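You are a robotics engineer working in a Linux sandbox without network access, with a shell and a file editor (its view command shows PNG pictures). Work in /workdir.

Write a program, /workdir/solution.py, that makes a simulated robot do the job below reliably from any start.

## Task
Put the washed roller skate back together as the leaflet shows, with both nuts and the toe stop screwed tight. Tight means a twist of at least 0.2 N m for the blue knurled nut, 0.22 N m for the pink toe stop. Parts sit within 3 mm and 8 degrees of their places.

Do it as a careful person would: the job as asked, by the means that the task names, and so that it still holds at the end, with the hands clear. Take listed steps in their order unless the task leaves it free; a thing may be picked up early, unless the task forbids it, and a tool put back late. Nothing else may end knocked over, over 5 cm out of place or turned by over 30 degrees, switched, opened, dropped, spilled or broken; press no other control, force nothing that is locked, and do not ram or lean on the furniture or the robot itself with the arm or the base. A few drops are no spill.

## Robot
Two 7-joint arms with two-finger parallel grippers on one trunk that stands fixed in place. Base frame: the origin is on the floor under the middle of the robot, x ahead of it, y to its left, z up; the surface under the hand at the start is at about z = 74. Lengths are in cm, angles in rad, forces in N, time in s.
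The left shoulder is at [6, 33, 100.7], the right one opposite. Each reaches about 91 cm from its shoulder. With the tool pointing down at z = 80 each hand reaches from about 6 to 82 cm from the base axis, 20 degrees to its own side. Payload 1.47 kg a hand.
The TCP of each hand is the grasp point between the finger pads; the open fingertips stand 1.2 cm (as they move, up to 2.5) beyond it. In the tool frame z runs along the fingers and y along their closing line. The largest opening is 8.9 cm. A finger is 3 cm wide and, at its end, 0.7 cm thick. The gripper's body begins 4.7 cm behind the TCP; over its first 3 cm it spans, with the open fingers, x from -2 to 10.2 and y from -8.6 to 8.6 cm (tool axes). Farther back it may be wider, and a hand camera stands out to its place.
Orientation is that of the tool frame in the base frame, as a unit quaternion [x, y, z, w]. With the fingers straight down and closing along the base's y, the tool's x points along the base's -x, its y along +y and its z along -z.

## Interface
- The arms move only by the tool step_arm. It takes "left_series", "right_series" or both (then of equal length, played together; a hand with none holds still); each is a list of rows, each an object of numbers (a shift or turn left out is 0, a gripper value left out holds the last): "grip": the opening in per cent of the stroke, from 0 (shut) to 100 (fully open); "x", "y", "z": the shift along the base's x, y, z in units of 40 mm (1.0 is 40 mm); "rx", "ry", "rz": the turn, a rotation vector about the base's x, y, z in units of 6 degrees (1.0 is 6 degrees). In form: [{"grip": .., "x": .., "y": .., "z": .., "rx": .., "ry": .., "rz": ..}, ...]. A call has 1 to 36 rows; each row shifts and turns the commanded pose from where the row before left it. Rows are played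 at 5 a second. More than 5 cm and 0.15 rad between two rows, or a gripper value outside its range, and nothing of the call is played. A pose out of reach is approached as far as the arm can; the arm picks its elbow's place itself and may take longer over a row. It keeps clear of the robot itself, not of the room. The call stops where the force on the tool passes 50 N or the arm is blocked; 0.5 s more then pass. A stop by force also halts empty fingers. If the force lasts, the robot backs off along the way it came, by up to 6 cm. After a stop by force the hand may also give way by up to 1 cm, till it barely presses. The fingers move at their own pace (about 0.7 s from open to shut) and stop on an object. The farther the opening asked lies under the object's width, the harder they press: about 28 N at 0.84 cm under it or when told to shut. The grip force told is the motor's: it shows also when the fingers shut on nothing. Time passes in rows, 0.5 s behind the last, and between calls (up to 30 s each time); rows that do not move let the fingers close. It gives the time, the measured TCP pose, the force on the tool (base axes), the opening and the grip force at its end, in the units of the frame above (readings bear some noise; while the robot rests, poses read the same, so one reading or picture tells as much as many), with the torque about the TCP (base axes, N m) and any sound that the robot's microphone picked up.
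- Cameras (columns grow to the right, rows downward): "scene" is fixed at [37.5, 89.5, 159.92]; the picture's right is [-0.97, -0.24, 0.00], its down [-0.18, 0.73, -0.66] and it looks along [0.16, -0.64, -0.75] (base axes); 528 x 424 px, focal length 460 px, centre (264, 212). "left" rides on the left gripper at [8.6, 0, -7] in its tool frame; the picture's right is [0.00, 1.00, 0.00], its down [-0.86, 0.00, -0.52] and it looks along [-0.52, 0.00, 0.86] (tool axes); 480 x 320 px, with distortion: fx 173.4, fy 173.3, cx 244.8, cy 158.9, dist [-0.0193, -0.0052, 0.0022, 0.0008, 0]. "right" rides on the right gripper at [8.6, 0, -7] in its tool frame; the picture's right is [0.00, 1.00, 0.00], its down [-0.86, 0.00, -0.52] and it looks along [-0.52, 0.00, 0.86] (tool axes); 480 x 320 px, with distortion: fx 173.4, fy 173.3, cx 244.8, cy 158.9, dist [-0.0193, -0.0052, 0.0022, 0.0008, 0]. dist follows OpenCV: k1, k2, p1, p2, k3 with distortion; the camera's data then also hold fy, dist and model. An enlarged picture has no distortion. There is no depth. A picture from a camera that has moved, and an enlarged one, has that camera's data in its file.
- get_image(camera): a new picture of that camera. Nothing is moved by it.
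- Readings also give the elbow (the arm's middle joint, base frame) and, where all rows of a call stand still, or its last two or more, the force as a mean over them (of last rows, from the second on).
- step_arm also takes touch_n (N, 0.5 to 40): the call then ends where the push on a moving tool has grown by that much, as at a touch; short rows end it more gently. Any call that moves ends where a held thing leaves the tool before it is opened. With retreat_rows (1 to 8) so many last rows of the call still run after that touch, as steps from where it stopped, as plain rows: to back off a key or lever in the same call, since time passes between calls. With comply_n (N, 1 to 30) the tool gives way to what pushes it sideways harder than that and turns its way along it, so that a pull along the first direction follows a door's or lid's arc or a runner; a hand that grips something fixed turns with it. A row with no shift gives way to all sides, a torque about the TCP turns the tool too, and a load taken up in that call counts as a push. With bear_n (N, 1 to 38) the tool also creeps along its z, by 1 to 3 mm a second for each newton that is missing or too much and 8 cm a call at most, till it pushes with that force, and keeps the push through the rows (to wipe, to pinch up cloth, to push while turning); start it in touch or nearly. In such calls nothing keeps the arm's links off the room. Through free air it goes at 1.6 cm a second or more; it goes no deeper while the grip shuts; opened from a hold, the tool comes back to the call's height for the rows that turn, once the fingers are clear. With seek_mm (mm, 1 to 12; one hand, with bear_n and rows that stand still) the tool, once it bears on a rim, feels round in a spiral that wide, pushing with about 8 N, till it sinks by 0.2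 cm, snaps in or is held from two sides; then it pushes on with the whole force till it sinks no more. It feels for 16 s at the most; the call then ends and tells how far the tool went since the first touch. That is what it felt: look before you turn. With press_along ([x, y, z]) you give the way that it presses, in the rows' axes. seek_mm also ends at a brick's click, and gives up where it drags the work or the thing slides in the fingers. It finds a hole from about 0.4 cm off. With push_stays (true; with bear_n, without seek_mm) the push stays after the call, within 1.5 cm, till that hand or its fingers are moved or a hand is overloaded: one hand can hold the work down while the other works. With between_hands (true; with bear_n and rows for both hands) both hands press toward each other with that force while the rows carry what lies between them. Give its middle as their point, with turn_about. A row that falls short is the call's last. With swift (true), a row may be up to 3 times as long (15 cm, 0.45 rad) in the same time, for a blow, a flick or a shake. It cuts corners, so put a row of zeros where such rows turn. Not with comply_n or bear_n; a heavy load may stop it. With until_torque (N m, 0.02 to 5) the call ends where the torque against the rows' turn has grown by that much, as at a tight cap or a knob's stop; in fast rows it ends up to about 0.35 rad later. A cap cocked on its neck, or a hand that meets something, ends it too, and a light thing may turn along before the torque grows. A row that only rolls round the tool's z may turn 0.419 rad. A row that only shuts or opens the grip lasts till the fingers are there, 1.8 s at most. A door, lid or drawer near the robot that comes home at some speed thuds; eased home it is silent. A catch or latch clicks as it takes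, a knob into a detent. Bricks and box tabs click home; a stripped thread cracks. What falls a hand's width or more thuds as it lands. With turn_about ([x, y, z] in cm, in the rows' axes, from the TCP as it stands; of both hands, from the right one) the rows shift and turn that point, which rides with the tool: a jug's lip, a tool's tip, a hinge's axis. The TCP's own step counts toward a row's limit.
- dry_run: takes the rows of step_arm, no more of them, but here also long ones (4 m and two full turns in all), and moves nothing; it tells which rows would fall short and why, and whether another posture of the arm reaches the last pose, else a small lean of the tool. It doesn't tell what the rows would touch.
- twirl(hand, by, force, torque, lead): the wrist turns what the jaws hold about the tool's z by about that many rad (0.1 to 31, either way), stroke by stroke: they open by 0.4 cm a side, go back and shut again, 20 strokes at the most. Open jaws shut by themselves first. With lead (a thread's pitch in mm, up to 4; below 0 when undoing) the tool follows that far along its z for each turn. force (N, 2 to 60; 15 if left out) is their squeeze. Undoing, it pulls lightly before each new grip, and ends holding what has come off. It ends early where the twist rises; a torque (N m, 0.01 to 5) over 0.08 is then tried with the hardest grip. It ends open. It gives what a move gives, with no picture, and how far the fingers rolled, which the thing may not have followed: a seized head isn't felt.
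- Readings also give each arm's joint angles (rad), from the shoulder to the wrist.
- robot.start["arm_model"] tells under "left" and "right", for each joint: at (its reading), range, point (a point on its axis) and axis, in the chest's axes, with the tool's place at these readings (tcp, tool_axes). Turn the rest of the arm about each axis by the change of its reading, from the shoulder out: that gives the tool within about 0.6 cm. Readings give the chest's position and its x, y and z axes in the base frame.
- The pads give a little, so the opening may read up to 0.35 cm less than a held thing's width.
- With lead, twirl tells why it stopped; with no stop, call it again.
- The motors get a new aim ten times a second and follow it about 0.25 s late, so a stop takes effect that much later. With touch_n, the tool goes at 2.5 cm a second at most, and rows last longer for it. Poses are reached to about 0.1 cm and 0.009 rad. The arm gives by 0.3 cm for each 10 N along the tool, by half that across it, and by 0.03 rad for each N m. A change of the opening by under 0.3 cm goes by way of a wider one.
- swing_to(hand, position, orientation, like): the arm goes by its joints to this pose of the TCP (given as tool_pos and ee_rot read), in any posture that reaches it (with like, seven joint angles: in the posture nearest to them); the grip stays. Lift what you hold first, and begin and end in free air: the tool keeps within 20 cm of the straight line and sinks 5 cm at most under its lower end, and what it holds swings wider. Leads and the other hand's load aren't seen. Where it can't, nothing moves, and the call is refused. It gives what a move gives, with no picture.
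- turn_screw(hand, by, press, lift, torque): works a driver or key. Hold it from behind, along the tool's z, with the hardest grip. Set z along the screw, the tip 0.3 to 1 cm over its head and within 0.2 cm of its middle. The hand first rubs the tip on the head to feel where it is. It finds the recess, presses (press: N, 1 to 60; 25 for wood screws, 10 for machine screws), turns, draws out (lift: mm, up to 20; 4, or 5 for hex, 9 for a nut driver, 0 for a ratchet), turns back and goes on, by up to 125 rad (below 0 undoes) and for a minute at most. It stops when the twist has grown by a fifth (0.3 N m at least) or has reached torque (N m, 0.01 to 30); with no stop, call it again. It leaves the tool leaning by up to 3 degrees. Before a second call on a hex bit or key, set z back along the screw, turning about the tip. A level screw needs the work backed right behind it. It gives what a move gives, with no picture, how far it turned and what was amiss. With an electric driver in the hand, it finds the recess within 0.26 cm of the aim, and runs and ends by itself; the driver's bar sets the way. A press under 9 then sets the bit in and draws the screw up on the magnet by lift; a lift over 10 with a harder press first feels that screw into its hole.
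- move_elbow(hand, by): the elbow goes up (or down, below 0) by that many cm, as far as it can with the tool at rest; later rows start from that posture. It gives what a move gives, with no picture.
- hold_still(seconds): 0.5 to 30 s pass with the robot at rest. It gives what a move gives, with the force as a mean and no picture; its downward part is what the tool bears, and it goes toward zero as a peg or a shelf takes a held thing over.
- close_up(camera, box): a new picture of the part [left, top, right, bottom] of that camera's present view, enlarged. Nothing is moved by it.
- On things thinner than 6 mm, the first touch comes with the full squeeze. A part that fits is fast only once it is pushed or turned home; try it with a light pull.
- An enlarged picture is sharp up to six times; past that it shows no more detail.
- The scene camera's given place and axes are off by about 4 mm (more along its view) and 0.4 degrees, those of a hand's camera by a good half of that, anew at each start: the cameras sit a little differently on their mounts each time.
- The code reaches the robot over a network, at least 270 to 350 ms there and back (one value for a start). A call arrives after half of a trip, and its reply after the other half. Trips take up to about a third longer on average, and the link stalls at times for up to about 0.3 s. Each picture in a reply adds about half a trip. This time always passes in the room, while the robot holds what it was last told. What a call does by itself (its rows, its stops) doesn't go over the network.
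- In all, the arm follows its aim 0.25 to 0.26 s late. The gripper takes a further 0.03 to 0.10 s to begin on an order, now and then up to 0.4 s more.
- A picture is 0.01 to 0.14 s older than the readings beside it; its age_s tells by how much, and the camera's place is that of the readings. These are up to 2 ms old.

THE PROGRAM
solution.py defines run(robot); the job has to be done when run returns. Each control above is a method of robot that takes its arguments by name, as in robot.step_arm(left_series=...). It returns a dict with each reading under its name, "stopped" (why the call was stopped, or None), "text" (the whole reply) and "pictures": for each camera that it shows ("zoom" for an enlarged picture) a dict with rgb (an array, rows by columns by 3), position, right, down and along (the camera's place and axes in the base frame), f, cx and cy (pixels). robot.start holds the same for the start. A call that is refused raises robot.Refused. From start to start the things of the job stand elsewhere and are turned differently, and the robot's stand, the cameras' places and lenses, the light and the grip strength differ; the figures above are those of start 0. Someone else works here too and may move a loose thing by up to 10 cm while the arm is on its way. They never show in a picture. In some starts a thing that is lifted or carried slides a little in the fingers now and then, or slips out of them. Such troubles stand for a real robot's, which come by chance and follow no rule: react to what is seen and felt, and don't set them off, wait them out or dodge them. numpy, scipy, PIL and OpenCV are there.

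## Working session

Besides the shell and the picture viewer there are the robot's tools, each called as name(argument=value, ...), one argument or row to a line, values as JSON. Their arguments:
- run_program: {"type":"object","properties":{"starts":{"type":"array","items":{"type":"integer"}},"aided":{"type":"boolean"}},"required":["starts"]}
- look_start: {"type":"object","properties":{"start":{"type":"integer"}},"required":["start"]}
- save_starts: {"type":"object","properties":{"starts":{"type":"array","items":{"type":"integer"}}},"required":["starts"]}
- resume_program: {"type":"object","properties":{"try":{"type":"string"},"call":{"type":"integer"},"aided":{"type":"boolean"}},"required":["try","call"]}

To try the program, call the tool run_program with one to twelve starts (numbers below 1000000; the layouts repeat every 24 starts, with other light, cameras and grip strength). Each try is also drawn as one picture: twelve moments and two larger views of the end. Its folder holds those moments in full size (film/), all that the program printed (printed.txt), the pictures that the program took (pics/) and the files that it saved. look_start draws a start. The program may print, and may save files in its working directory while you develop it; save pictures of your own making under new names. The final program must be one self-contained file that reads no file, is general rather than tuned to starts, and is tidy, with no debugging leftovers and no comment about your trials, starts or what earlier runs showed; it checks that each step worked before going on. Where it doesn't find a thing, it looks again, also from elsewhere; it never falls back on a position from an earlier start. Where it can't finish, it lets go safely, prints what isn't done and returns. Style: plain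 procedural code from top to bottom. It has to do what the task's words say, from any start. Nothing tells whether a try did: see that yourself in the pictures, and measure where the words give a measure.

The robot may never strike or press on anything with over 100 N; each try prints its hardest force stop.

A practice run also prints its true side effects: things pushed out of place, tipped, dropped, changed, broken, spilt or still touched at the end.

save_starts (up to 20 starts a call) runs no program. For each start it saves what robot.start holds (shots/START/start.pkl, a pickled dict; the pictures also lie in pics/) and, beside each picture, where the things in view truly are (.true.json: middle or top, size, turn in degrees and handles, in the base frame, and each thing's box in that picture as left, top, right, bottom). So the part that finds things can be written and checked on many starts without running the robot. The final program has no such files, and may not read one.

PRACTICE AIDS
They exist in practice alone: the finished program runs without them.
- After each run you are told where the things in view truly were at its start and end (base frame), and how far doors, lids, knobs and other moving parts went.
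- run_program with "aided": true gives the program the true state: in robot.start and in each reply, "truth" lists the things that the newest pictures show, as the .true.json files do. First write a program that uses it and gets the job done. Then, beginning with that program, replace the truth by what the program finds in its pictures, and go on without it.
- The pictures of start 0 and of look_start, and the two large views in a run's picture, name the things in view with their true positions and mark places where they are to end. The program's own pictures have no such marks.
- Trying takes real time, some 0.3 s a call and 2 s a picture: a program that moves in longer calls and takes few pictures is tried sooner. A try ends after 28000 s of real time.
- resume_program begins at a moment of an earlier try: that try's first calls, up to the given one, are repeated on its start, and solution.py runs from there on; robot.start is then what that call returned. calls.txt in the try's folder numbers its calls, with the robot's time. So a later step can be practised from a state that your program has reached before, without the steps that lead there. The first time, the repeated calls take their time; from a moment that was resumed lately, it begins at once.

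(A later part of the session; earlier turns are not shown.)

```bash
cd /workdir && cat src/10_head.py src/20_arm.py
```

```text
"""Puts the roller skate together in the leaflet's order.

Lengths are in cm and angles in rad. A pose is a 4 x 4 matrix in the base frame.
"""
from contextlib import suppress
from itertools import product
from types import SimpleNamespace

import cv2
import numpy as np
from numpy.linalg import inv, norm
from scipy.spatial.transform import Rotation

HANDS = ("left", "right")
EX, EY, EZ = np.eye(3)
TABLE_Z = 74.0
BOARD_Z = 75.0
PEG_Z = 75.8
STROKE = 8.9
WRIST = 24.7  # how far the wrist lies behind the TCP

# Everything that is known about the present run; filled by begin().
world = SimpleNamespace()


class Trouble(Exception):
    """A step did not work as planned."""


class DeadEnd(Trouble):
    """A step cannot be done, however often it is tried."""


def note(*words):
    pass


# ---------------------------------------------------------------- geometry

def unit(v):
    return v / (norm(v, axis=-1, keepdims=True) + 1e-12)


def wrap(angle):
    return (angle + np.pi) % (2 * np.pi) - np.pi


def shift(x=0.0, y=0.0, z=0.0):
    pose = np.eye(4)
    pose[:3, 3] = x, y, z
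    return pose


def spin(rotvec):
    pose = np.eye(4)
    pose[:3, :3] = cv2.Rodrigues(np.array(rotvec, float))[0]
    return pose


def rotvec_of(pose):
    return Rotation.from_matrix(pose[..., :3, :3]).as_rotvec()


def place(pose, points):
    """Points given in the frame of a pose (or of many), in the outer frame."""
    points = np.asarray(points, float)
    if pose.ndim == 2:
        return points @ pose[:3, :3].T + pose[:3, 3]
    return points @ pose[:, :3, :3].transpose(0, 2, 1) + pose[:, None, :3, 3]


def tipped(axis):
    """The least turn that takes the vertical to this axis."""
    hinge = np.cross(EZ, axis)
    angle = np.arctan2(norm(hinge), axis[2])
    return spin(angle * (unit(hinge) if norm(hinge) > 1e-6 else EX))


def tilt_of(pose):
    return np.arccos(np.clip(pose[2, 2], -1, 1))


def heading(v):
    return np.arctan2(v[..., 1], v[..., 0])


def nudged(pose, step):
    """The pose shifted by step[:3] and turned about its origin by step[3:]."""
    out = spin(step[3:]) @ pose
    out[:3, 3] = pose[:3, 3] + step[:3]
    return out


def circle(count):
    angles = np.arange(count) * 2 * np.pi / count
    return np.stack([np.cos(angles), np.sin(angles), 0 * angles], 1)


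FINGERS_DOWN = spin(np.pi * EX)
CAMERA_MOUNT = np.array([[0, -0.8558, -0.5173, 8.56],
                         [1, 0, 0, 0],
                         [0, -0.5173, 0.8558, -7.05],
                         [0, 0, 0, 1]])


# ---------------------------------------------------------------- shapes

def lathe(side, bore=(0.0, 0.0), pose=np.eye(4), smooth=False):
    """A round piece: (radius, z) of its side from the foot up, and its bore at both ends."""
    side = np.array(side, float)
    profile = np.vstack([[bore[0], side[0, 1]], side, [bore[1], side[-1, 1]]])
    sharp = np.r_[bore[0] > 0, [not smooth] * len(side), bore[1] > 0]
    return SimpleNamespace(profile=profile, sharp=sharp, pose=pose, back=inv(pose),
                           radius=side[:, 0].max(), low=side[0, 1], high=side[-1, 1])


def bevelled(radius, low, high, bevel):
    return [(radius - bevel, low), (radius, low + bevel),
            (radius, high - bevel), (radius - bevel, high)]


def rounded(radius, low, high, lower, upper):
    arc = [(np.sin(a), np.cos(a)) for a in np.linspace(0, np.pi / 2, 5)]
    return ([(radius - lower * (1 - s), low + lower * (1 - c)) for s, c in arc]
            + [(radius - upper * (1 - c), high - upper * (1 - s)) for s, c in arc])


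# The skate's origin lies between the kingpins, level with their seats; x points to the toe.
SEAT_Z = 88.9
KINGPIN_X, SOCKET_X, STUD_X = 5.1, 8.7, 12.6
KINGPIN_TOP, STUD_TOP = 4.98, 1.7

# A truck's origin is the middle of its axle (y); x points from the ring to the pivot pin.
RING_TOP = np.array([-2.32, 0, -1.46])
PIVOT_TIP = np.array([1.28, 0, -3.76])
WHEEL_Y, WHEEL_RADIUS = 5.33, 2.7

SHAPES = {
    "washer": [lathe(bevelled(1.28, -0.2, 0.2, 0.08), (0.52, 0.52), smooth=True)],
    "barrel": [lathe(bevelled(1.24, -0.6, 0.6, 0.11), (0.52, 0.52), smooth=True)],
    "cone": [lathe([(1.2, -0.55), (1.24, -0.45), (1.05, 0.55)], (0.52, 0.52))],
    "cup": [lathe([(0.65, -0.95), (0.69, -0.85), (0.69, 0.95)], (0.0, 0.45))],
    "stop": [lathe([(1.22, -1.35), (1.76, -0.79), (1.86, 1.18), (1.8, 1.3), (1.68, 1.35)],
                   (0.43, 0.0), smooth=True)],
    "nut": [lathe(bevelled(1.24, -0.31, 0.9, 0.07), (0.0, 0.43), smooth=True),
            lathe([(0.76, -0.9), (0.76, -0.31)], (0.43, 0.0))],
    "truck": [lathe([(1.35, -0.6), (1.35, 0)], (0.59, 0.59), shift(*RING_TOP)),
              lathe(rounded(0.37, 0, 1.85, 0.25, 0.01), pose=shift(*PIVOT_TIP), smooth=True),
              lathe([(0.6, -3.7), (0.75, -1.5), (0.75, 1.5), (0.6, 3.7)],
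                    pose=spin(np.pi / 2 * EX), smooth=True)]
    + [lathe(rounded(WHEEL_RADIUS, 3.87, 6.79, 0.3, 0.38),
             pose=spin(s * np.pi / 2 * EX), smooth=True) for s in (-1, 1)],
    "skate": [lathe([(0.45, 0), (0.45, 3.74), (0.39, 3.76), (0.39, KINGPIN_TOP - 0.14),
                     (0.29, KINGPIN_TOP)], pose=shift(x)) for x in (KINGPIN_X, -KINGPIN_X)]
    + [lathe([(0.39, 0), (0.39, STUD_TOP - 0.14), (0.29, STUD_TOP)], pose=shift(STUD_X))]
    + [lathe([(1.14, -0.9), (1.08, 0)], (0.0, 0.74), shift(x)) for x in (SOCKET_X, -SOCKET_X)]
    + [lathe([(1.48, -0.9), (1.24, -0.06)], pose=shift(x))
       for x in (KINGPIN_X, -KINGPIN_X, STUD_X)],
}
SHAPES["wheels"] = SHAPES["truck"][3:]


def on_kingpins(z):
    return [shift(KINGPIN_X, 0, z), shift(-KINGPIN_X, 0, z)]


# The leaflet's steps: a name, the kind of part, and its places in the skate's frame.
STEPS = [("lower washers", "washer", [shift(STUD_X, 0, 0.2)] + on_kingpins(0.2)),
         ("toe stop", "stop", [shift(STUD_X, 0, 1.75)]),
         ("pivot cups", "cup", [shift(SOCKET_X, 0, 0.1), shift(-SOCKET_X, 0, 0.1)]),
         ("yellow cushions", "barrel", on_kingpins(1.0)),
         ("trucks", "truck", [spin(half * EZ) @ shift(KINGPIN_X, 0, 2.2) @ shift(*-RING_TOP)
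                              for half in (0, np.pi)]),
         ("red cushions", "cone", on_kingpins(2.78)),
         ("upper washers", "washer", on_kingpins(3.56)),
         ("nuts", "nut", on_kingpins(4.68))]


def places_of(kind):
    return [goal for _, step_kind, goals in STEPS for goal in goals if step_kind == kind]


def open_places(goals):
    return [goal for goal in goals if not any(part.goal is goal for part in world.mounted)]
# ---------------------------------------------------------------- the arms' model

def arm_frames(hand, joints):
    """For rows of joint angles: the tool's poses, and a point and an axis of each joint."""
    model = world.arm[hand]
    link = np.tile(world.chest, (len(joints), 1, 1))
    points, axes = [], []
    for k in range(7):
        point, axis = model["point"][k], unit(model["axis"][k])
        points.append(link[:, :3, :3] @ point + link[:, :3, 3])
        axes.append(link[:, :3, :3] @ axis)
        step = np.tile(np.eye(4), (len(joints), 1, 1))
        step[:, :3, :3] = Rotation.from_rotvec(
            np.outer(joints[:, k] - model["at"][k], axis)).as_matrix()
        step[:, :3, 3] = point - step[:, :3, :3] @ point
        link = link @ step
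    tool = shift(*model["tcp"])
    tool[:3, :3] = model["tool_axes"].T
    return link @ tool, np.stack(points, 1), np.stack(axes, 1)


def shoulder(hand):
    return place(world.chest, world.arm[hand]["point"][0])


def mirror(hand):
    """The left arm's rolling joints count the other way round."""
    return -1.0 if hand == "left" else 1.0


def solve_arm(hand, tools, joints=None, rounds=25):
    """Joint angles for tool poses, and whether they reach them with some room to spare."""
    if joints is None:
        bearing = heading(tools[:, :3, 3] - WRIST * tools[:, :3, 2] - shoulder(hand))
        yaw = np.arctan2(tools[:, 1, 0] + tools[:, 0, 1], tools[:, 0, 0] - tools[:, 1, 1])
        joints = np.tile([0.0, 0.5, 0.0, 1.6, 0.0, 1.04, 0.0], (len(tools), 1))
        joints[:, 0] = mirror(hand) * bearing
        joints[:, 6] = mirror(hand) * wrap(bearing - yaw)
    low, high = (world.arm[hand]["range"] + [0.15, -0.15]).T
    low[3] = 0.68
    for _ in range(rounds + 1):
        joints = np.clip(joints, low, high)
        now, points, axes = arm_frames(hand, joints)
        error = np.hstack([(tools[:, :3, 3] - now[:, :3, 3]) / 30,
                           rotvec_of(tools[:, :3, :3] @ now[:, :3, :3].transpose(0, 2, 1))])
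        rates = np.concatenate([np.cross(axes, now[:, None, :3, 3] - points) / 30, axes], 2)
        gram = rates.transpose(0, 2, 1) @ rates + 1e-3 * np.eye(6)
        step = (rates @ np.linalg.solve(gram, error[..., None]))[..., 0]
        joints = joints + step / np.maximum(1, abs(step).max(1, keepdims=True) / 0.3)
    return joints, norm(error, axis=1) < 0.003


def fingertip(width):
    """How far the fingertips stand beyond the TCP at this opening."""
    return 2.5 - 0.0265 * max(0.0, width - 2) ** 2


def hand_balls(width):
    """Balls (x, y, z, radius) in the tool frame that fill the gripper and its camera."""
    tip, pad = fingertip(width), width / 2
    balls = [(0, y, -7.2, 3.0) for y in (-3, 0, 3)] + [(0, y, -11, 4.6) for y in (-1, 1)]
    balls += [(0, 0, z, 4.6) for z in (-16, -21, -25)]
    balls += [(-4.5, 0, -9, 3.1), (-4.5, 0, -11, 3.1), (9.2, 0, -8.2, 2.6), (6.5, 0, -11.5, 2.0)]
    for s in (-1, 1):
        balls += [(x, s * (pad + y), tip, 0) for x in (-1.5, 1.5) for y in (0, 0.7)]
        balls += [(x, s * (pad + 0.35), tip - z, 0.35)
                  for x in (-1.2, -0.4, 0.4, 1.2) for z in (0.35, 1.0)]
        balls += [(x, s * (pad + 0.7), tip - z, 0.8) for x in (-0.75, 0.75) for z in (2.1, 3.4)]
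        balls += [(0, s * (pad + 1.1), tip - 4.8, 1.4), (0, s * (pad + 2.9), -5.5, 1.9)]
    return np.array(balls, float)


def arm_balls(hand, joints):
    """The middles of balls that fill the forearm and the wrist, and their radius."""
    _, points, axes = arm_frames(hand, joints)
    wrist, forearm, across = points[:, 5], mirror(hand) * axes[:, 4], axes[:, 5]
    middles = [wrist - d * forearm for d in range(0, 33, 4)]
    middles += [wrist + d * across for d in (-5, 5)]
    middles += [(wrist + points[:, 6]) / 2 + d * across for d in (-2, 2)]
    return np.stack(middles, 1), 4.8


def block(pose, half, round_=False):
    """An obstacle: a box, or a cylinder round z with half[0] as its radius."""
    return SimpleNamespace(pose=pose, back=inv(pose), half=np.array(half, float), round=round_)


def gaps(middles, radii, blocks):
    """For each row of balls, its least distance to the blocks and the table."""
    least = middles[..., 2] - TABLE_Z
    for item in blocks:
        near = norm(middles - item.pose[:3, 3], axis=-1) - norm(item.half) < least
        local = abs(place(item.back, middles[near]))
        if item.round:
            local[:, 0], local[:, 1] = np.hypot(local[:, 0], local[:, 1]), 0
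        local -= item.half
        distance = norm(np.maximum(local, 0), axis=1) + np.minimum(local.max(1), 0)
        least[near] = np.minimum(least[near], distance)
    return (least - radii).min(-1)


def hand_gaps(tools, balls, blocks):
    return gaps(place(tools, balls[:, :3]), balls[:, 3], blocks)


# ---------------------------------------------------------------- moving

def call(name, **arguments):
    try:
        reply = getattr(world.robot, name)(**arguments)
    except world.robot.Refused as refusal:
        raise Trouble("%s was refused: %s" % (name, refusal)) from refusal
    world.reading.update(reply)
    return reply


def read_tool(hand):
    pose = shift(*world.reading[hand + "_tool_pos"])
    pose[:3, :3] = Rotation.from_quat(world.reading[hand + "_ee_rot"]).as_matrix()
    return pose


def tool_of(hand):
    """The tool's pose, with the reading brought in line with the hand camera's finer one."""
    return shift(*world.bias[hand]) @ read_tool(hand)


def joints_of(hand):
    return np.array(world.reading[hand + "_joint angles"])


def width_of(hand):
    return world.reading[hand + "_gripper_width"]


def row(move=(0, 0, 0), turn=(0, 0, 0), width=None):
    values = np.r_[np.divide(move, 4), np.degrees(turn) / 6]
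    out = dict(zip(("x", "y", "z", "rx", "ry", "rz"), values.tolist()))
    if width is not None:
        out["grip"] = float(np.clip(100 * width / STROKE, 0, 100))
    return out


def play(hand, rows, **options):
    """Plays rows; gives the reason if the arm stopped early."""
    for first in range(0, len(rows), 36):
        stopped = call("step_arm", **{hand + "_series": rows[first:first + 36]},
                       **options)["stopped"]
        if stopped:
            return stopped
    return None


def follow(hand, poses, **options):
    rows = [row(b[:3, 3] - a[:3, 3], rotvec_of(b @ inv(a))) for a, b in zip(poses, poses[1:])]
    return play(hand, rows, **options)


def set_grip(hand, width):
    return play(hand, [row(width=width)])


def line(start, goal, step=3.5, swing=0.0, roll=0.0):
    """Poses from start to goal, a row apart; swing and roll say which way round to turn."""
    rest = rotvec_of(goal @ inv(spin(swing * EZ) @ start @ spin(roll * EZ)))
    move = goal[:3, 3] - start[:3, 3]
    count = max(1, int(np.ceil(norm(move) / step)))
    while True:
        poses = []
        for t in np.linspace(0, 1, count + 1):
            poses.append(spin(t * rest) @ spin(t * swing * EZ) @ start @ spin(t * roll * EZ))
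            poses[-1][:3, 3] = start[:3, 3] + t * move
        poses = np.array(poses)
        largest = norm(rotvec_of(poses[1:] @ inv(poses[:-1])), axis=1).max()
        if largest < 0.145:
            return list(poses)
        count = int(count * largest / 0.14) + 1


def glide(hand, goal, step=3.5, **options):
    return follow(hand, line(tool_of(hand), goal, step), **options)


def overhead(hand, tool, height):
    """The pose lifted to this height, and drawn in as far as the arm's reach demands."""
    lifted = shift(z=max(0.0, height - tool[2, 3])) @ tool
    for _ in range(60):
        to_wrist = lifted[:3, 3] - WRIST * lifted[:3, 2] - shoulder(hand)
        along = to_wrist @ lifted[:3, 2]
        if np.hypot(along, np.sqrt(to_wrist @ to_wrist - along ** 2) - 7.6) < 63.3:
            break
        lifted[:2, 3] -= 0.25 * unit(to_wrist[:2])
    return lifted


DODGES = (0.0, 2.0, 4.5)


def from_skate(point):
    """The level vector to a point from the skate's middle line."""
    along = np.clip(place(inv(world.skate), point)[0], -SOCKET_X, SOCKET_X)
    return (point - place(world.skate, along * EX)) * [1, 1, 0]


def ascent(point, rise, dodge):
    """The shift that lifts by rise from a point, and moves away from the skate by up to dodge."""
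    aside = dodge * min(1.0, rise / 6) * unit(from_skate(point)) if dodge else 0.0
    return shift(*aside + rise * EZ)


def climb(hand, tool, height, dodge=0.0):
    """Poses that lead up from the tool's to this height."""
    poses, rise = [tool], height - tool[2, 3]
    for z in np.linspace(0, rise, 2 + int(rise / 3.2))[1:] if rise > 0 else ():
        poses += line(poses[-1], overhead(hand, ascent(tool[:3, 3], z, dodge) @ tool, 0))[1:]
    return poses


def foresee(hand, poses):
    """The joint angles that the arm will take along these poses, and whether it gets through."""
    joints, track, through = joints_of(hand)[None], [], True
    for pose in poses:
        joints, reached = solve_arm(hand, pose[None], joints, 3)
        track.append(joints[0])
        through = through and (reached[0] or len(track) < 3)
    return np.array(track), through


def judge_route(hand, poses, balls, blocks):
    """A route with the room along each of its rows, its merit and the posture that it ends in."""
    track, through = foresee(hand, poses)
    middles = place(np.array(poses), balls[:, :3])
    middles = np.linspace(middles[:-1], middles[1:], 5, axis=1)
    room = np.minimum(gaps(middles, balls[:, 3], blocks),
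                      gaps(*arm_balls(hand, track[1:]), blocks)[:, None])
    needed = 2.0
    for end in (0, -1):
        away = norm((middles - middles[end, end])[..., :2], axis=-1).max(-1)
        needed = np.minimum(needed, min(room[end, end], 1.0) + 0.6 * away)
    return SimpleNamespace(poses=poses, room=room.min(1), joints=track[-1],
                           merit=(room - needed).min() - (0 if through else 1.5),
                           clear=room.min() > min(0.1, room[0, 0], room[-1, -1]) - 0.1)


def best_route(hand, goal):
    """The way to a pose: straight if that is clear, and else over the skate."""
    blocks, start = obstacles(), tool_of(hand)
    plain = solve_arm(hand, goal[None])[0][0]
    bearings = [heading(p[:3, 3] - WRIST * p[:3, 2] - shoulder(hand)) for p in (start, goal)]
    roll = mirror(hand) * (plain[6] - joints_of(hand)[6])
    balls = np.vstack([hand_balls(width_of(hand)), world.load[hand]])
    hanging = max((balls[:, 3] - balls[:, :3] @ pose[2, :3]).max() for pose in (start, goal))
    legs = [[[pose]] + [climb(hand, pose, SEAT_Z + 8.6 + hanging, dodge)
                        for dodge in (DODGES if world.skate_for and pose[2, 3] < SEAT_Z else (0,))]
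            for pose in (start, goal)]
    routes = []
    for up, down in product(*legs):
        across = line(up[-1], down[-1], 3.5, bearings[1] - bearings[0], roll)
        poses = up[len(up) == 1:] + across + down[len(down) == 1:][::-1]
        routes.append(judge_route(hand, poses, balls, blocks))
        if routes[-1].merit > -0.1:
            break
    route = max(routes, key=lambda route: route.merit + 10 * route.clear)
    route.winding = abs(route.joints[2] - plain[2])
    return route


def drive(hand, route):
    """Follows a route, slowly where it is narrow."""
    if not route.clear:
        raise Trouble("the arm has no clear way")
    poses = route.poses[:1]
    for pose, room in zip(route.poses[1:], route.room):
        poses += line(poses[-1], pose, 1.8)[1:] if room < 1.8 else [pose]
    stopped = follow(hand, poses)
    if stopped:
        raise Trouble("the arm " + stopped)


def unwind(hand):
    """Takes the arm back to its plain posture, with the elbow up and the tool where it is."""
    tool = read_tool(hand)
    plain, reached = solve_arm(hand, tool[None])
    if reached[0]:
        with suppress(Trouble):
            call("swing_to", hand=hand, position=tool[:3, 3].tolist(), like=plain[0].tolist(),
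                 orientation=Rotation.from_matrix(tool[:3, :3]).as_quat().tolist())
    note("unwind", hand, reached[0], joints_of(hand) - plain[0])


def travel(hand, goal, width=None):
    """Moves the tool through free air, and gives the fingers this opening."""
    if width is not None and width < width_of(hand) - 0.2:
        set_grip(hand, width)
    route = best_route(hand, goal)
    if route.winding > (1.0 if len(world.load[hand]) else 0.4):
        drive(hand, best_route(hand, overhead(hand, goal, SEAT_Z + 17)))
        unwind(hand)
        route = best_route(hand, goal)
    note("route", hand, len(route.poses), route.merit, route.room.min(), route.winding) if route.merit < -0.1 else 0
    drive(hand, route)
    miss = inv(goal) @ tool_of(hand)
    if norm(miss[:3, 3]) > 0.9 or norm(rotvec_of(miss)) > 0.08:
        raise Trouble("the arm fell short of its goal")
    if width is not None and width > width_of(hand) + 0.2:
        set_grip(hand, width)
```

```bash
cd /workdir && cat src/50_parts.py
```

```text
# ---------------------------------------------------------------- what is in the way

def blocks_of(kind, pose, margin=0.0):
    found = [block(pose @ piece.pose @ shift(z=(piece.low + piece.high) / 2),
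                   margin + np.array([piece.radius, piece.radius, (piece.high - piece.low) / 2]), True)
             for piece in SHAPES[kind]]
    if kind == "truck":
        found.append(block(pose @ shift(0.7, 0, -0.8), margin + np.array([1.7, 2.6, 1.3])))
    return found


def skate_blocks():
    """The skate on its stand, with what has been put on it."""
    boxes = [((2.0, 0, -1.2), (12.2, 2.0, 0.3)), ((-1.5, 0, -7.6), (5.5, 3.5, 6.4)),
             ((-11, 0, -11), (1.0, 0.8, 3.0)), ((0, 0, -14.5), (10.05, 5.05, 0.5))]
    drums = [((-7, 0, -6.7), (3.7, 3.7, 5.5)), ((6.7, 0, -4.7), (4.8, 4.8, 3.5)),
             ((10.3, 0, -4.2), (3.7, 3.7, 3.0))]
    drums += [((x, y, -13.8), (0.65, 0.65, 0.2)) for x in (-8.7, 8.7) for y in (-3.65, 3.65)]
    found = blocks_of("skate", world.skate)[:5]
    drums += [((x, 0, -0.5), (1.3, 1.3, 0.45)) for x in (KINGPIN_X, -KINGPIN_X, STUD_X)]
    found += [block(world.skate @ shift(*middle), half) for middle, half in boxes]
    found += [block(world.skate @ shift(*middle), half, True) for middle, half in drums]
    return found + [item for part in world.mounted for item in blocks_of(part.kind, part.pose)]


def pegs():
    """The tops of the parts board's pegs."""
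    return [world.boards[0].pose @ shift(x, y, 0.5 + PEG_Z - BOARD_Z)
            for x, y in product((-9.3, -3.1, 3.1, 9.3), (-7.6, 0, 7.6))]


def furniture():
    if not world.skate_for:
        return [block(shift(62, 0, 84), (18, 60, 10))]
    found = skate_blocks() + [world.leaflet]
    found += [block(item.pose, item.half + [0.2, 0.2, 0]) for item in world.boards]
    found += [block(peg @ shift(z=-0.5), (0.5, 0.5, 0.35), True) for peg in pegs()]
    return found + [block(world.boards[1].pose @ shift(x, 0, 1.6), (1.3, 1.3, 1.1), True)
                    for x in (-2.5, 2.5)]


def obstacles(but=None):
    found = furniture()
    for part in world.parts:
        if part is not but and (part.exact or part.weight > 0.2):
            found += blocks_of(part.kind, part.pose, 0 if part.exact else 0.5)
    return found


def in_sight(eyes, point, blocks):
    """By how much the line from each eye to a point passes the blocks."""
    rays = unit(eyes - point)
    return gaps(point + np.arange(3.0, 30)[:, None] * rays[:, None], 0, blocks)


def viewpoints(hand, point, count=2):
    """Tool poses above the skate's height that show a point well, each from another side."""
    ahead = heading(point - shoulder(hand))
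    spots = np.vstack([circle(16) * radius for radius in (4, 9, 14, 20, 27, 35)]) + point
    tools = np.array([camera_pose((x, y, SEAT_Z + 22), 0, ahead) for x, y, _ in spots])
    cameras = tools @ CAMERA_MOUNT
    joints, reached = solve_arm(hand, tools)
    tall = furniture()
    local = place(inv(cameras), point[None])[:, 0]
    merit = np.minimum(in_sight(cameras[:, :3, 3], point, tall), 2.0) - 0.06 * norm(local, axis=1)
    merit -= 5 * (local[:, 1] > 0.4 * local[:, 2]) + 5 * (local[:, 1] < -0.8 * local[:, 2])
    merit -= 5 * ((local[:, 1] > -0.02 * local[:, 2]) & (abs(local[:, 0]) > 0.2 * local[:, 2]))
    merit[~reached | (hand_gaps(tools, hand_balls(STROKE), tall) < 2)] = -np.inf
    rays, chosen = unit(cameras[:, :3, 3] - point), []
    for _ in range(count):
        if merit.max() > -6:
            chosen.append(tools[merit.argmax()])
            merit = merit - 6 * np.maximum(0, 0.6 - norm(rays - rays[merit.argmax()], axis=1))
    return chosen


def nearer_hand(point):
    return min(HANDS, key=lambda hand: norm(point - shoulder(hand)))


# ---------------------------------------------------------------- finding the parts

SMALL_PARTS = ("stop", "cone", "nut", "barrel", "washer", "cup")
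KINDS = SMALL_PARTS + ("truck",)
REVERSIBLE = ("washer", "barrel")
ALL_WAYS = np.diag([1, 1, 1, 0.5, 0.5, 0.5])


def radius_of(kind):
    return SHAPES[kind][0].radius


def half_height(kind):
    return SHAPES[kind][0].high


def corners(item, margin=0.0):
    rim = circle(12) if item.round else np.array([[1, 1, 0], [1, -1, 0], [-1, -1, 0], [-1, 1, 0]])
    return place(item.pose, np.vstack([rim + EZ, rim - EZ]) * (item.half + margin))


def sighting(kind, pose, weight):
    """Something that may be a part, with a weight for how likely that is."""
    return SimpleNamespace(kind=kind, pose=pose, weight=weight, exact=False,
                           failures=0, doubted=None, glimpses=[])


def uncovered(views, z, blocks):
    """The plan view of a station, less what these blocks cover."""
    flat, eye = plan_view(views, z), views[0].pose[:3, 3]
    for item in blocks:
        rays = corners(item, 0.15) - eye
        shadow = eye + rays * (z - eye[2]) / np.minimum(rays[:, 2:], -1)
        cells = np.int32(np.round((shadow[:, :2] - MAP[0, 0]) / MAP_STEP))
        cv2.fillConvexPoly(flat, cv2.convexHull(cells), (0, 0, 0))
    return flat


def open_ground(views, z):
    flat = uncovered(views, z, skate_blocks() + [world.leaflet])
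    return flat * inside(world.table, MAP, -1.5)[..., None]


def wheel_pairs(orange, z):
    """The trucks that would explain a map of orange."""
    found, orange = [], np.float32(orange[::2, ::2])
    grid = 2 * (MAP[:45, :45] - MAP[22, 22])
    for _ in range(2):
        best = 0.3, None
        for yaw in np.arange(0, np.pi, np.pi / 24):
            x, y = np.moveaxis(abs(grid @ spin(yaw * EZ)[:2, :2]), -1, 0)
            wheels = (x < 2.5) & (abs(y - WHEEL_Y) < 1.5)
            between = (x < 2.5) & (y < 2)
            kernel = np.float32(wheels / wheels.sum() - 0.5 * between / between.sum())
            one = kernel * (grid @ spin(yaw * EZ)[:2, 1] > 0)
            merit = 2 * np.minimum(cv2.filter2D(orange, -1, one), cv2.filter2D(orange, -1, kernel - one))
            _, top, _, (column, line_) = cv2.minMaxLoc(cv2.GaussianBlur(merit, (0, 0), 1))
            if top > best[0]:
                best = top, shift(*MAP[2 * line_, 2 * column], z) @ spin(yaw * EZ)
        if best[1] is not None:
            found.append(sighting("truck", best[1], 1.0))
            orange = orange * ~inside(block(best[1], (3.2, 7.3, 0)), MAP[::2, ::2])
    return found


def patches(flat, z, eye):
    """What has the colour and about the size of a small part in a plan view."""
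    masks, found = colour_masks(flat), []
    clutter = flat.any(2) & ~masks["wood"] & ~masks["board"]
    for kind in SMALL_PARTS:
        mask = cv2.medianBlur(np.uint8(masks[kind]), 3)
        _, labels, stats, _ = cv2.connectedComponentsWithStats(mask)
        for label, (_, _, wide, high, area) in enumerate(stats):
            share = area * MAP_STEP ** 2 / (np.pi * radius_of(kind) ** 2)
            if share < 0.25 or max(wide, high) * MAP_STEP > 2 * radius_of(kind) + 3.5:
                continue
            patch = np.uint8(labels == label)
            rim = cv2.dilate(patch, np.ones((7, 7))) > cv2.dilate(patch, np.ones((3, 3)))
            pose = shift(*MAP[patch > 0].mean(0), z)
            steep = unit(eye - pose[:3, 3])[2]
            alone = 1 - clutter[rim].mean() * (kind == "cup")
            found.append(sighting(kind, pose, (min(share, 1.0) * steep * alone ** 2) ** 2))
    return found


def sightings(stations):
    """The rough places of all that may be a part on the table."""
    found, orange, seen = [], 0.0, 0.0
    for views in stations:
        found += patches(open_ground(views, BOARD_Z + 0.3), BOARD_Z + 0.3, views[0].pose[:3, 3])
        flat = open_ground(views, TABLE_Z + 3.5)
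        steep = flat.any(2) / (400 + ((MAP - views[0].pose[:2, 3]) ** 2).sum(2)) ** 2
        orange, seen = orange + steep * colour_masks(flat)["truck"], seen + steep
    merged = wheel_pairs(orange / (seen + 1e-12), TABLE_Z + 3.5)
    hangers = [block(truck.pose, (3.2, 7.5, 0)) for truck in merged]
    for part in sorted(found, key=lambda part: (part.kind == "cup", -part.weight)):
        if part.kind == "cup" and any(inside(hanger, part.pose[:3, 3]) for hanger in hangers):
            part.weight /= 5
        same = [known for known in merged if alike(known, part, 2.3)]
        if same:
            same[0].weight += part.weight
        elif all(apart(known.pose, part.pose) > radius_of(known.kind) + 0.4 for known in merged):
            merged.append(part)
    return [part for part in merged if part.weight > 0.08]


def strays(view):
    """The rough places of all that may be a loose part on top of the skate."""
    small, trucks = [], []
    for part in world.mounted:
        (trucks if part.kind == "truck" else small).extend(blocks_of(part.kind, part.pose))
    sole = block(world.skate @ shift(1.5), (13, 4.5, 0))
    low = uncovered([view], SEAT_Z, small) * inside(sole, MAP)[..., None]
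    high = colour_masks(uncovered([view], SEAT_Z + 3, trucks))["truck"] * inside(sole, MAP, 6)
    found = patches(low, SEAT_Z, view.pose[:3, 3]) + wheel_pairs(high, SEAT_Z + 3)
    return [part for part in found if missing(part.kind) or wanted(part) and part.weight > 0.3]


def apart(one, another):
    return norm(one[:2, 3] - another[:2, 3])


def lookalikes(kind):
    """From afar, a washer in glare looks like a yellow cushion."""
    return REVERSIBLE if kind in REVERSIBLE else (kind,)


def alike(one, another, distance):
    return (one.kind in lookalikes(another.kind) and apart(one.pose, another.pose) < distance
            and abs(one.pose[2, 3] - another.pose[2, 3]) < 6)


def blob_middle(kind, point, views):
    """Where the rays through the middles of a part's colour patches meet."""
    matrix, vector = 0.001 * np.eye(3), 0.001 * point
    for view in views:
        masks = colour_masks(view.rgb)
        mask = np.any([masks[key] for key in lookalikes(kind)], 0)
        mask = cv2.morphologyEx(np.uint8(mask), cv2.MORPH_OPEN, np.ones((5, 5)))
        scale = view.f / place(inv(view.pose), point)[2]
        shapes = [cv2.moments(cv2.convexHull(edge))
                   for edge in cv2.findContours(mask, cv2.RETR_EXTERNAL, cv2.CHAIN_APPROX_SIMPLE)[0]]
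        middles = [np.array([m["m10"], m["m01"]]) / m["m00"] for m in shapes
                   if 0.5 < m["m00"] / (np.pi * (scale * radius_of(kind)) ** 2) < 4]
        middles = [m for m in middles if norm(m - project(view, point)) < 2.5 * scale]
        if middles:
            middle = min(middles, key=lambda m: norm(m - project(view, point)))
            ray = unit(on_level(view, middle, TABLE_Z) - view.pose[:3, 3])
            across = np.eye(3) - np.outer(ray, ray)
            matrix, vector = matrix + across, vector + across @ view.pose[:3, 3]
    return np.linalg.solve(matrix, vector)


def best_fit(kind, guesses, views, freedoms, reach):
    """Refines each guess; gives the best pose and its support. reach is in cm."""
    scale = np.mean([view.f / norm(view.pose[:3, 3] - guesses[0][:3, 3]) for view in views])
    poses = [refine(kind, guess, views, freedoms, reach * scale) for guess in guesses]
    poses = sorted(poses, key=lambda pose: -support(kind, pose, views))[:3]
    poses = [refine(kind, pose, views, freedoms, reach * scale / 2) for pose in poses]
    return max(((pose, support(kind, pose, views)) for pose in poses), key=lambda entry: entry[1])


def lowest_point(kind, pose):
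    points = np.vstack([place(pose @ piece.pose, radius * circle(36) + z * EZ)
                        for piece in SHAPES[kind] for radius, z in piece.profile])
    return points[points[:, 2].argmin()]


def levels_under(point):
    """The heights of what may bear a part that lies at this point."""
    raised = world.boards + [block(world.skate, (10, 5, 0))]
    levels = [BOARD_Z] * any(inside(item, point, 0.7) for item in raised)
    levels += [TABLE_Z] * (not any(inside(item, point, -0.7) for item in raised))
    return levels


def on_peg(pose):
    return any(apart(peg, pose) < 0.8 for peg in pegs()) and pose[2, 3] < PEG_Z + 2


def grounded(kind, pose, view):
    """The pose moved along the line of sight till the part rests on what is under it."""
    low = lowest_point(kind, pose)
    if abs(pose[2, 2]) < 0.99:
        levels = levels_under(low)
    else:
        levels = levels_under(pose[:3, 3]) + [PEG_Z] * int(on_peg(pose))
    change = min((level - low[2] for level in levels), key=abs)
    if abs(change) > 0.6:
        return pose
    middle = on_level(view, project(view, pose[:3, 3]), pose[2, 3] + change)
    return shift(*middle - pose[:3, 3]) @ pose


def locate(kind, rough, views):
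    """The pose of a part that lies anyhow near a rough place, and its support."""
    if kind == "truck":
        axle, _ = best_fit("wheels", [nudged(rough, np.r_[0, 0, z, roll * rough[:3, 0]])
                                      for z in (-0.4, 0.6) for roll in (-0.2, 0, 0.2)],
                           views, ALL_WAYS, 1.0)
        return best_fit(kind, [axle @ spin(pitch * EY) @ spin(half * EZ) for half in (0, np.pi)
                               for pitch in np.arange(14) * np.pi / 7], views, ALL_WAYS, 0.5)
    middle = shift(*blob_middle(kind, rough[:3, 3], views))
    axes = [EZ, -EZ] + [np.sin(tilt) * way + np.cos(tilt) * EZ for tilt, count in
                        ((0.6, 6), (1.1, 9), (1.6, 12), (2.1, 9), (2.6, 5)) for way in circle(count)]
    pose, _ = best_fit(kind, [middle @ tipped(axis) for axis in axes], views, ALL_WAYS, 0.35)
    pose, merit = best_fit(kind, [pose, pose @ spin(np.pi * EX)], views, ALL_WAYS, 0.2)
    if kind in REVERSIBLE and pose[2, 2] < 0:
        pose = pose @ spin(np.pi * EX)
    fits = [(merit - (abs(pose[2, 2]) > 0.985), merit, pose)]
    stands = [shift(*on_level(views[0], project(views[0], pose[:3, 3]), z + half_height(kind)))
              for z in (TABLE_Z, BOARD_Z, PEG_Z)] + [shift(*pose[:3, 3])]
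    for up, bonus in ((EZ, 0.11), (-EZ, 0.08))[:1 if kind in REVERSIBLE else 2]:
        pose, merit = best_fit(kind, [stand @ tipped(up) for stand in stands], views, ALL_WAYS[:3], 0.2)
        fits.append((merit + bonus, merit, pose))
    _, merit, pose = max(fits, key=lambda fit: fit[0])
    return grounded(kind, pose, views[0]), merit


def colour_share(kind, pose, views):
    """How much of what lies within a small part's outline has the part's colour."""
    hits = []
    for view in views:
        area = np.zeros(view.rgb.shape[:2], np.uint8)
        cv2.fillConvexPoly(area, cv2.convexHull(np.int32(drawn(kind, pose, view)[1])), 1)
        hits.append((colour_masks(view.rgb)[kind] * area).sum() / max(1, area.sum()))
    return np.mean(hits)


def missing(kind):
    """Whether fewer parts of a kind are known than are still needed."""
    known = [part for part in world.parts if part.kind == kind and part.exact and part.failures < 5]
    return len(open_places(places_of(kind))) > len(known)


def wanted(part):
    return any(missing(kind) for kind in lookalikes(part.kind))


def identify(part, views):
    """Settles what a sighting is and just how it lies; says if it is a part at all."""
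    fits = []
    for kind in lookalikes(part.kind):
        pose, merit = locate(kind, part.pose, views)
        colour = colour_share(kind, pose, views)
        note("  identify", kind, part.weight, pose[:3, 3], round(np.degrees(tilt_of(pose))), merit, colour)
        if merit + 0.3 * colour > 0.6 and apart(pose, part.pose) < 3.5 and pose[2, 3] > TABLE_Z:
            expected = missing(kind) + 2 * (kind == "washer" and on_peg(pose))
            fits.append((merit + 0.3 * colour + 0.08 * expected, kind, pose))
    if fits:
        _, part.kind, part.pose = max(fits, key=lambda fit: fit[0])
        part.exact = True
        for view in views: view.marks = [(part.kind, part.pose)]
    return bool(fits)


def forget(part):
    world.parts = [known for known in world.parts if known is not part]


def remember(found):
    """Adds the sightings that are new; gives them."""
    new = [part for part in found
           if not any(alike(known, part, size_of(part.kind) / 2) for known in world.parts)]
    world.parts += new
    return new


def size_of(kind):
    return 9.0 if kind == "truck" else radius_of(kind) + 1.8


def well_shown(part, views):
    point = part.pose[:3, 3]
    eyes = np.array([view.pose[:3, 3] for view in views])
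    return in_sight(eyes, point, furniture()).min() > 0.7 and all(
        in_frame(view, project(view, point), 40) and not behind_gripper(view, project(view, point))
        for view in views)


def is_double(part):
    """Whether a part is one that is already known."""
    return (any(known is not part and known.exact and alike(known, part, 1.0) for known in world.parts)
            or any(norm((known.pose - part.pose)[:3, 3]) < 0.55 for known in world.mounted))


def inspect(spot):
    """Looks closely, from two sides, at the doubtful parts round a spot."""
    point = spot[:3, 3].copy()
    hand, views, fresh = nearer_hand(point), {}, []
    park(other(hand))
    near = [part for part in world.parts
            if not part.exact and apart(part.pose, spot) < 7 + size_of(part.kind)]
    for count, tool in enumerate(viewpoints(hand, point)):
        travel(hand, tool, STROKE)
        if count == 0 or not near:
            view = look(hand, point, 16)
            fresh = sightings([[view]]) + (strays(view) if point[2] > SEAT_Z - 3 else [])
            near += remember(fresh)
        for part in near:
            views.setdefault(id(part), []).append(look(hand, part.pose[:3, 3], size_of(part.kind)))
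    note("inspect", point, hand, len(near))
    for part in near:
        pair = views.get(id(part), [])
        if norm(part.pose[:3, 3] - point) < 0.1 or len(pair) > 1 and well_shown(part, pair):
            if not pair or not identify(part, pair + part.glimpses) or is_double(part):
                forget(part)
    remember([part for part in fresh if all(apart(part.pose, old.pose) > 1 for old in near)])
```

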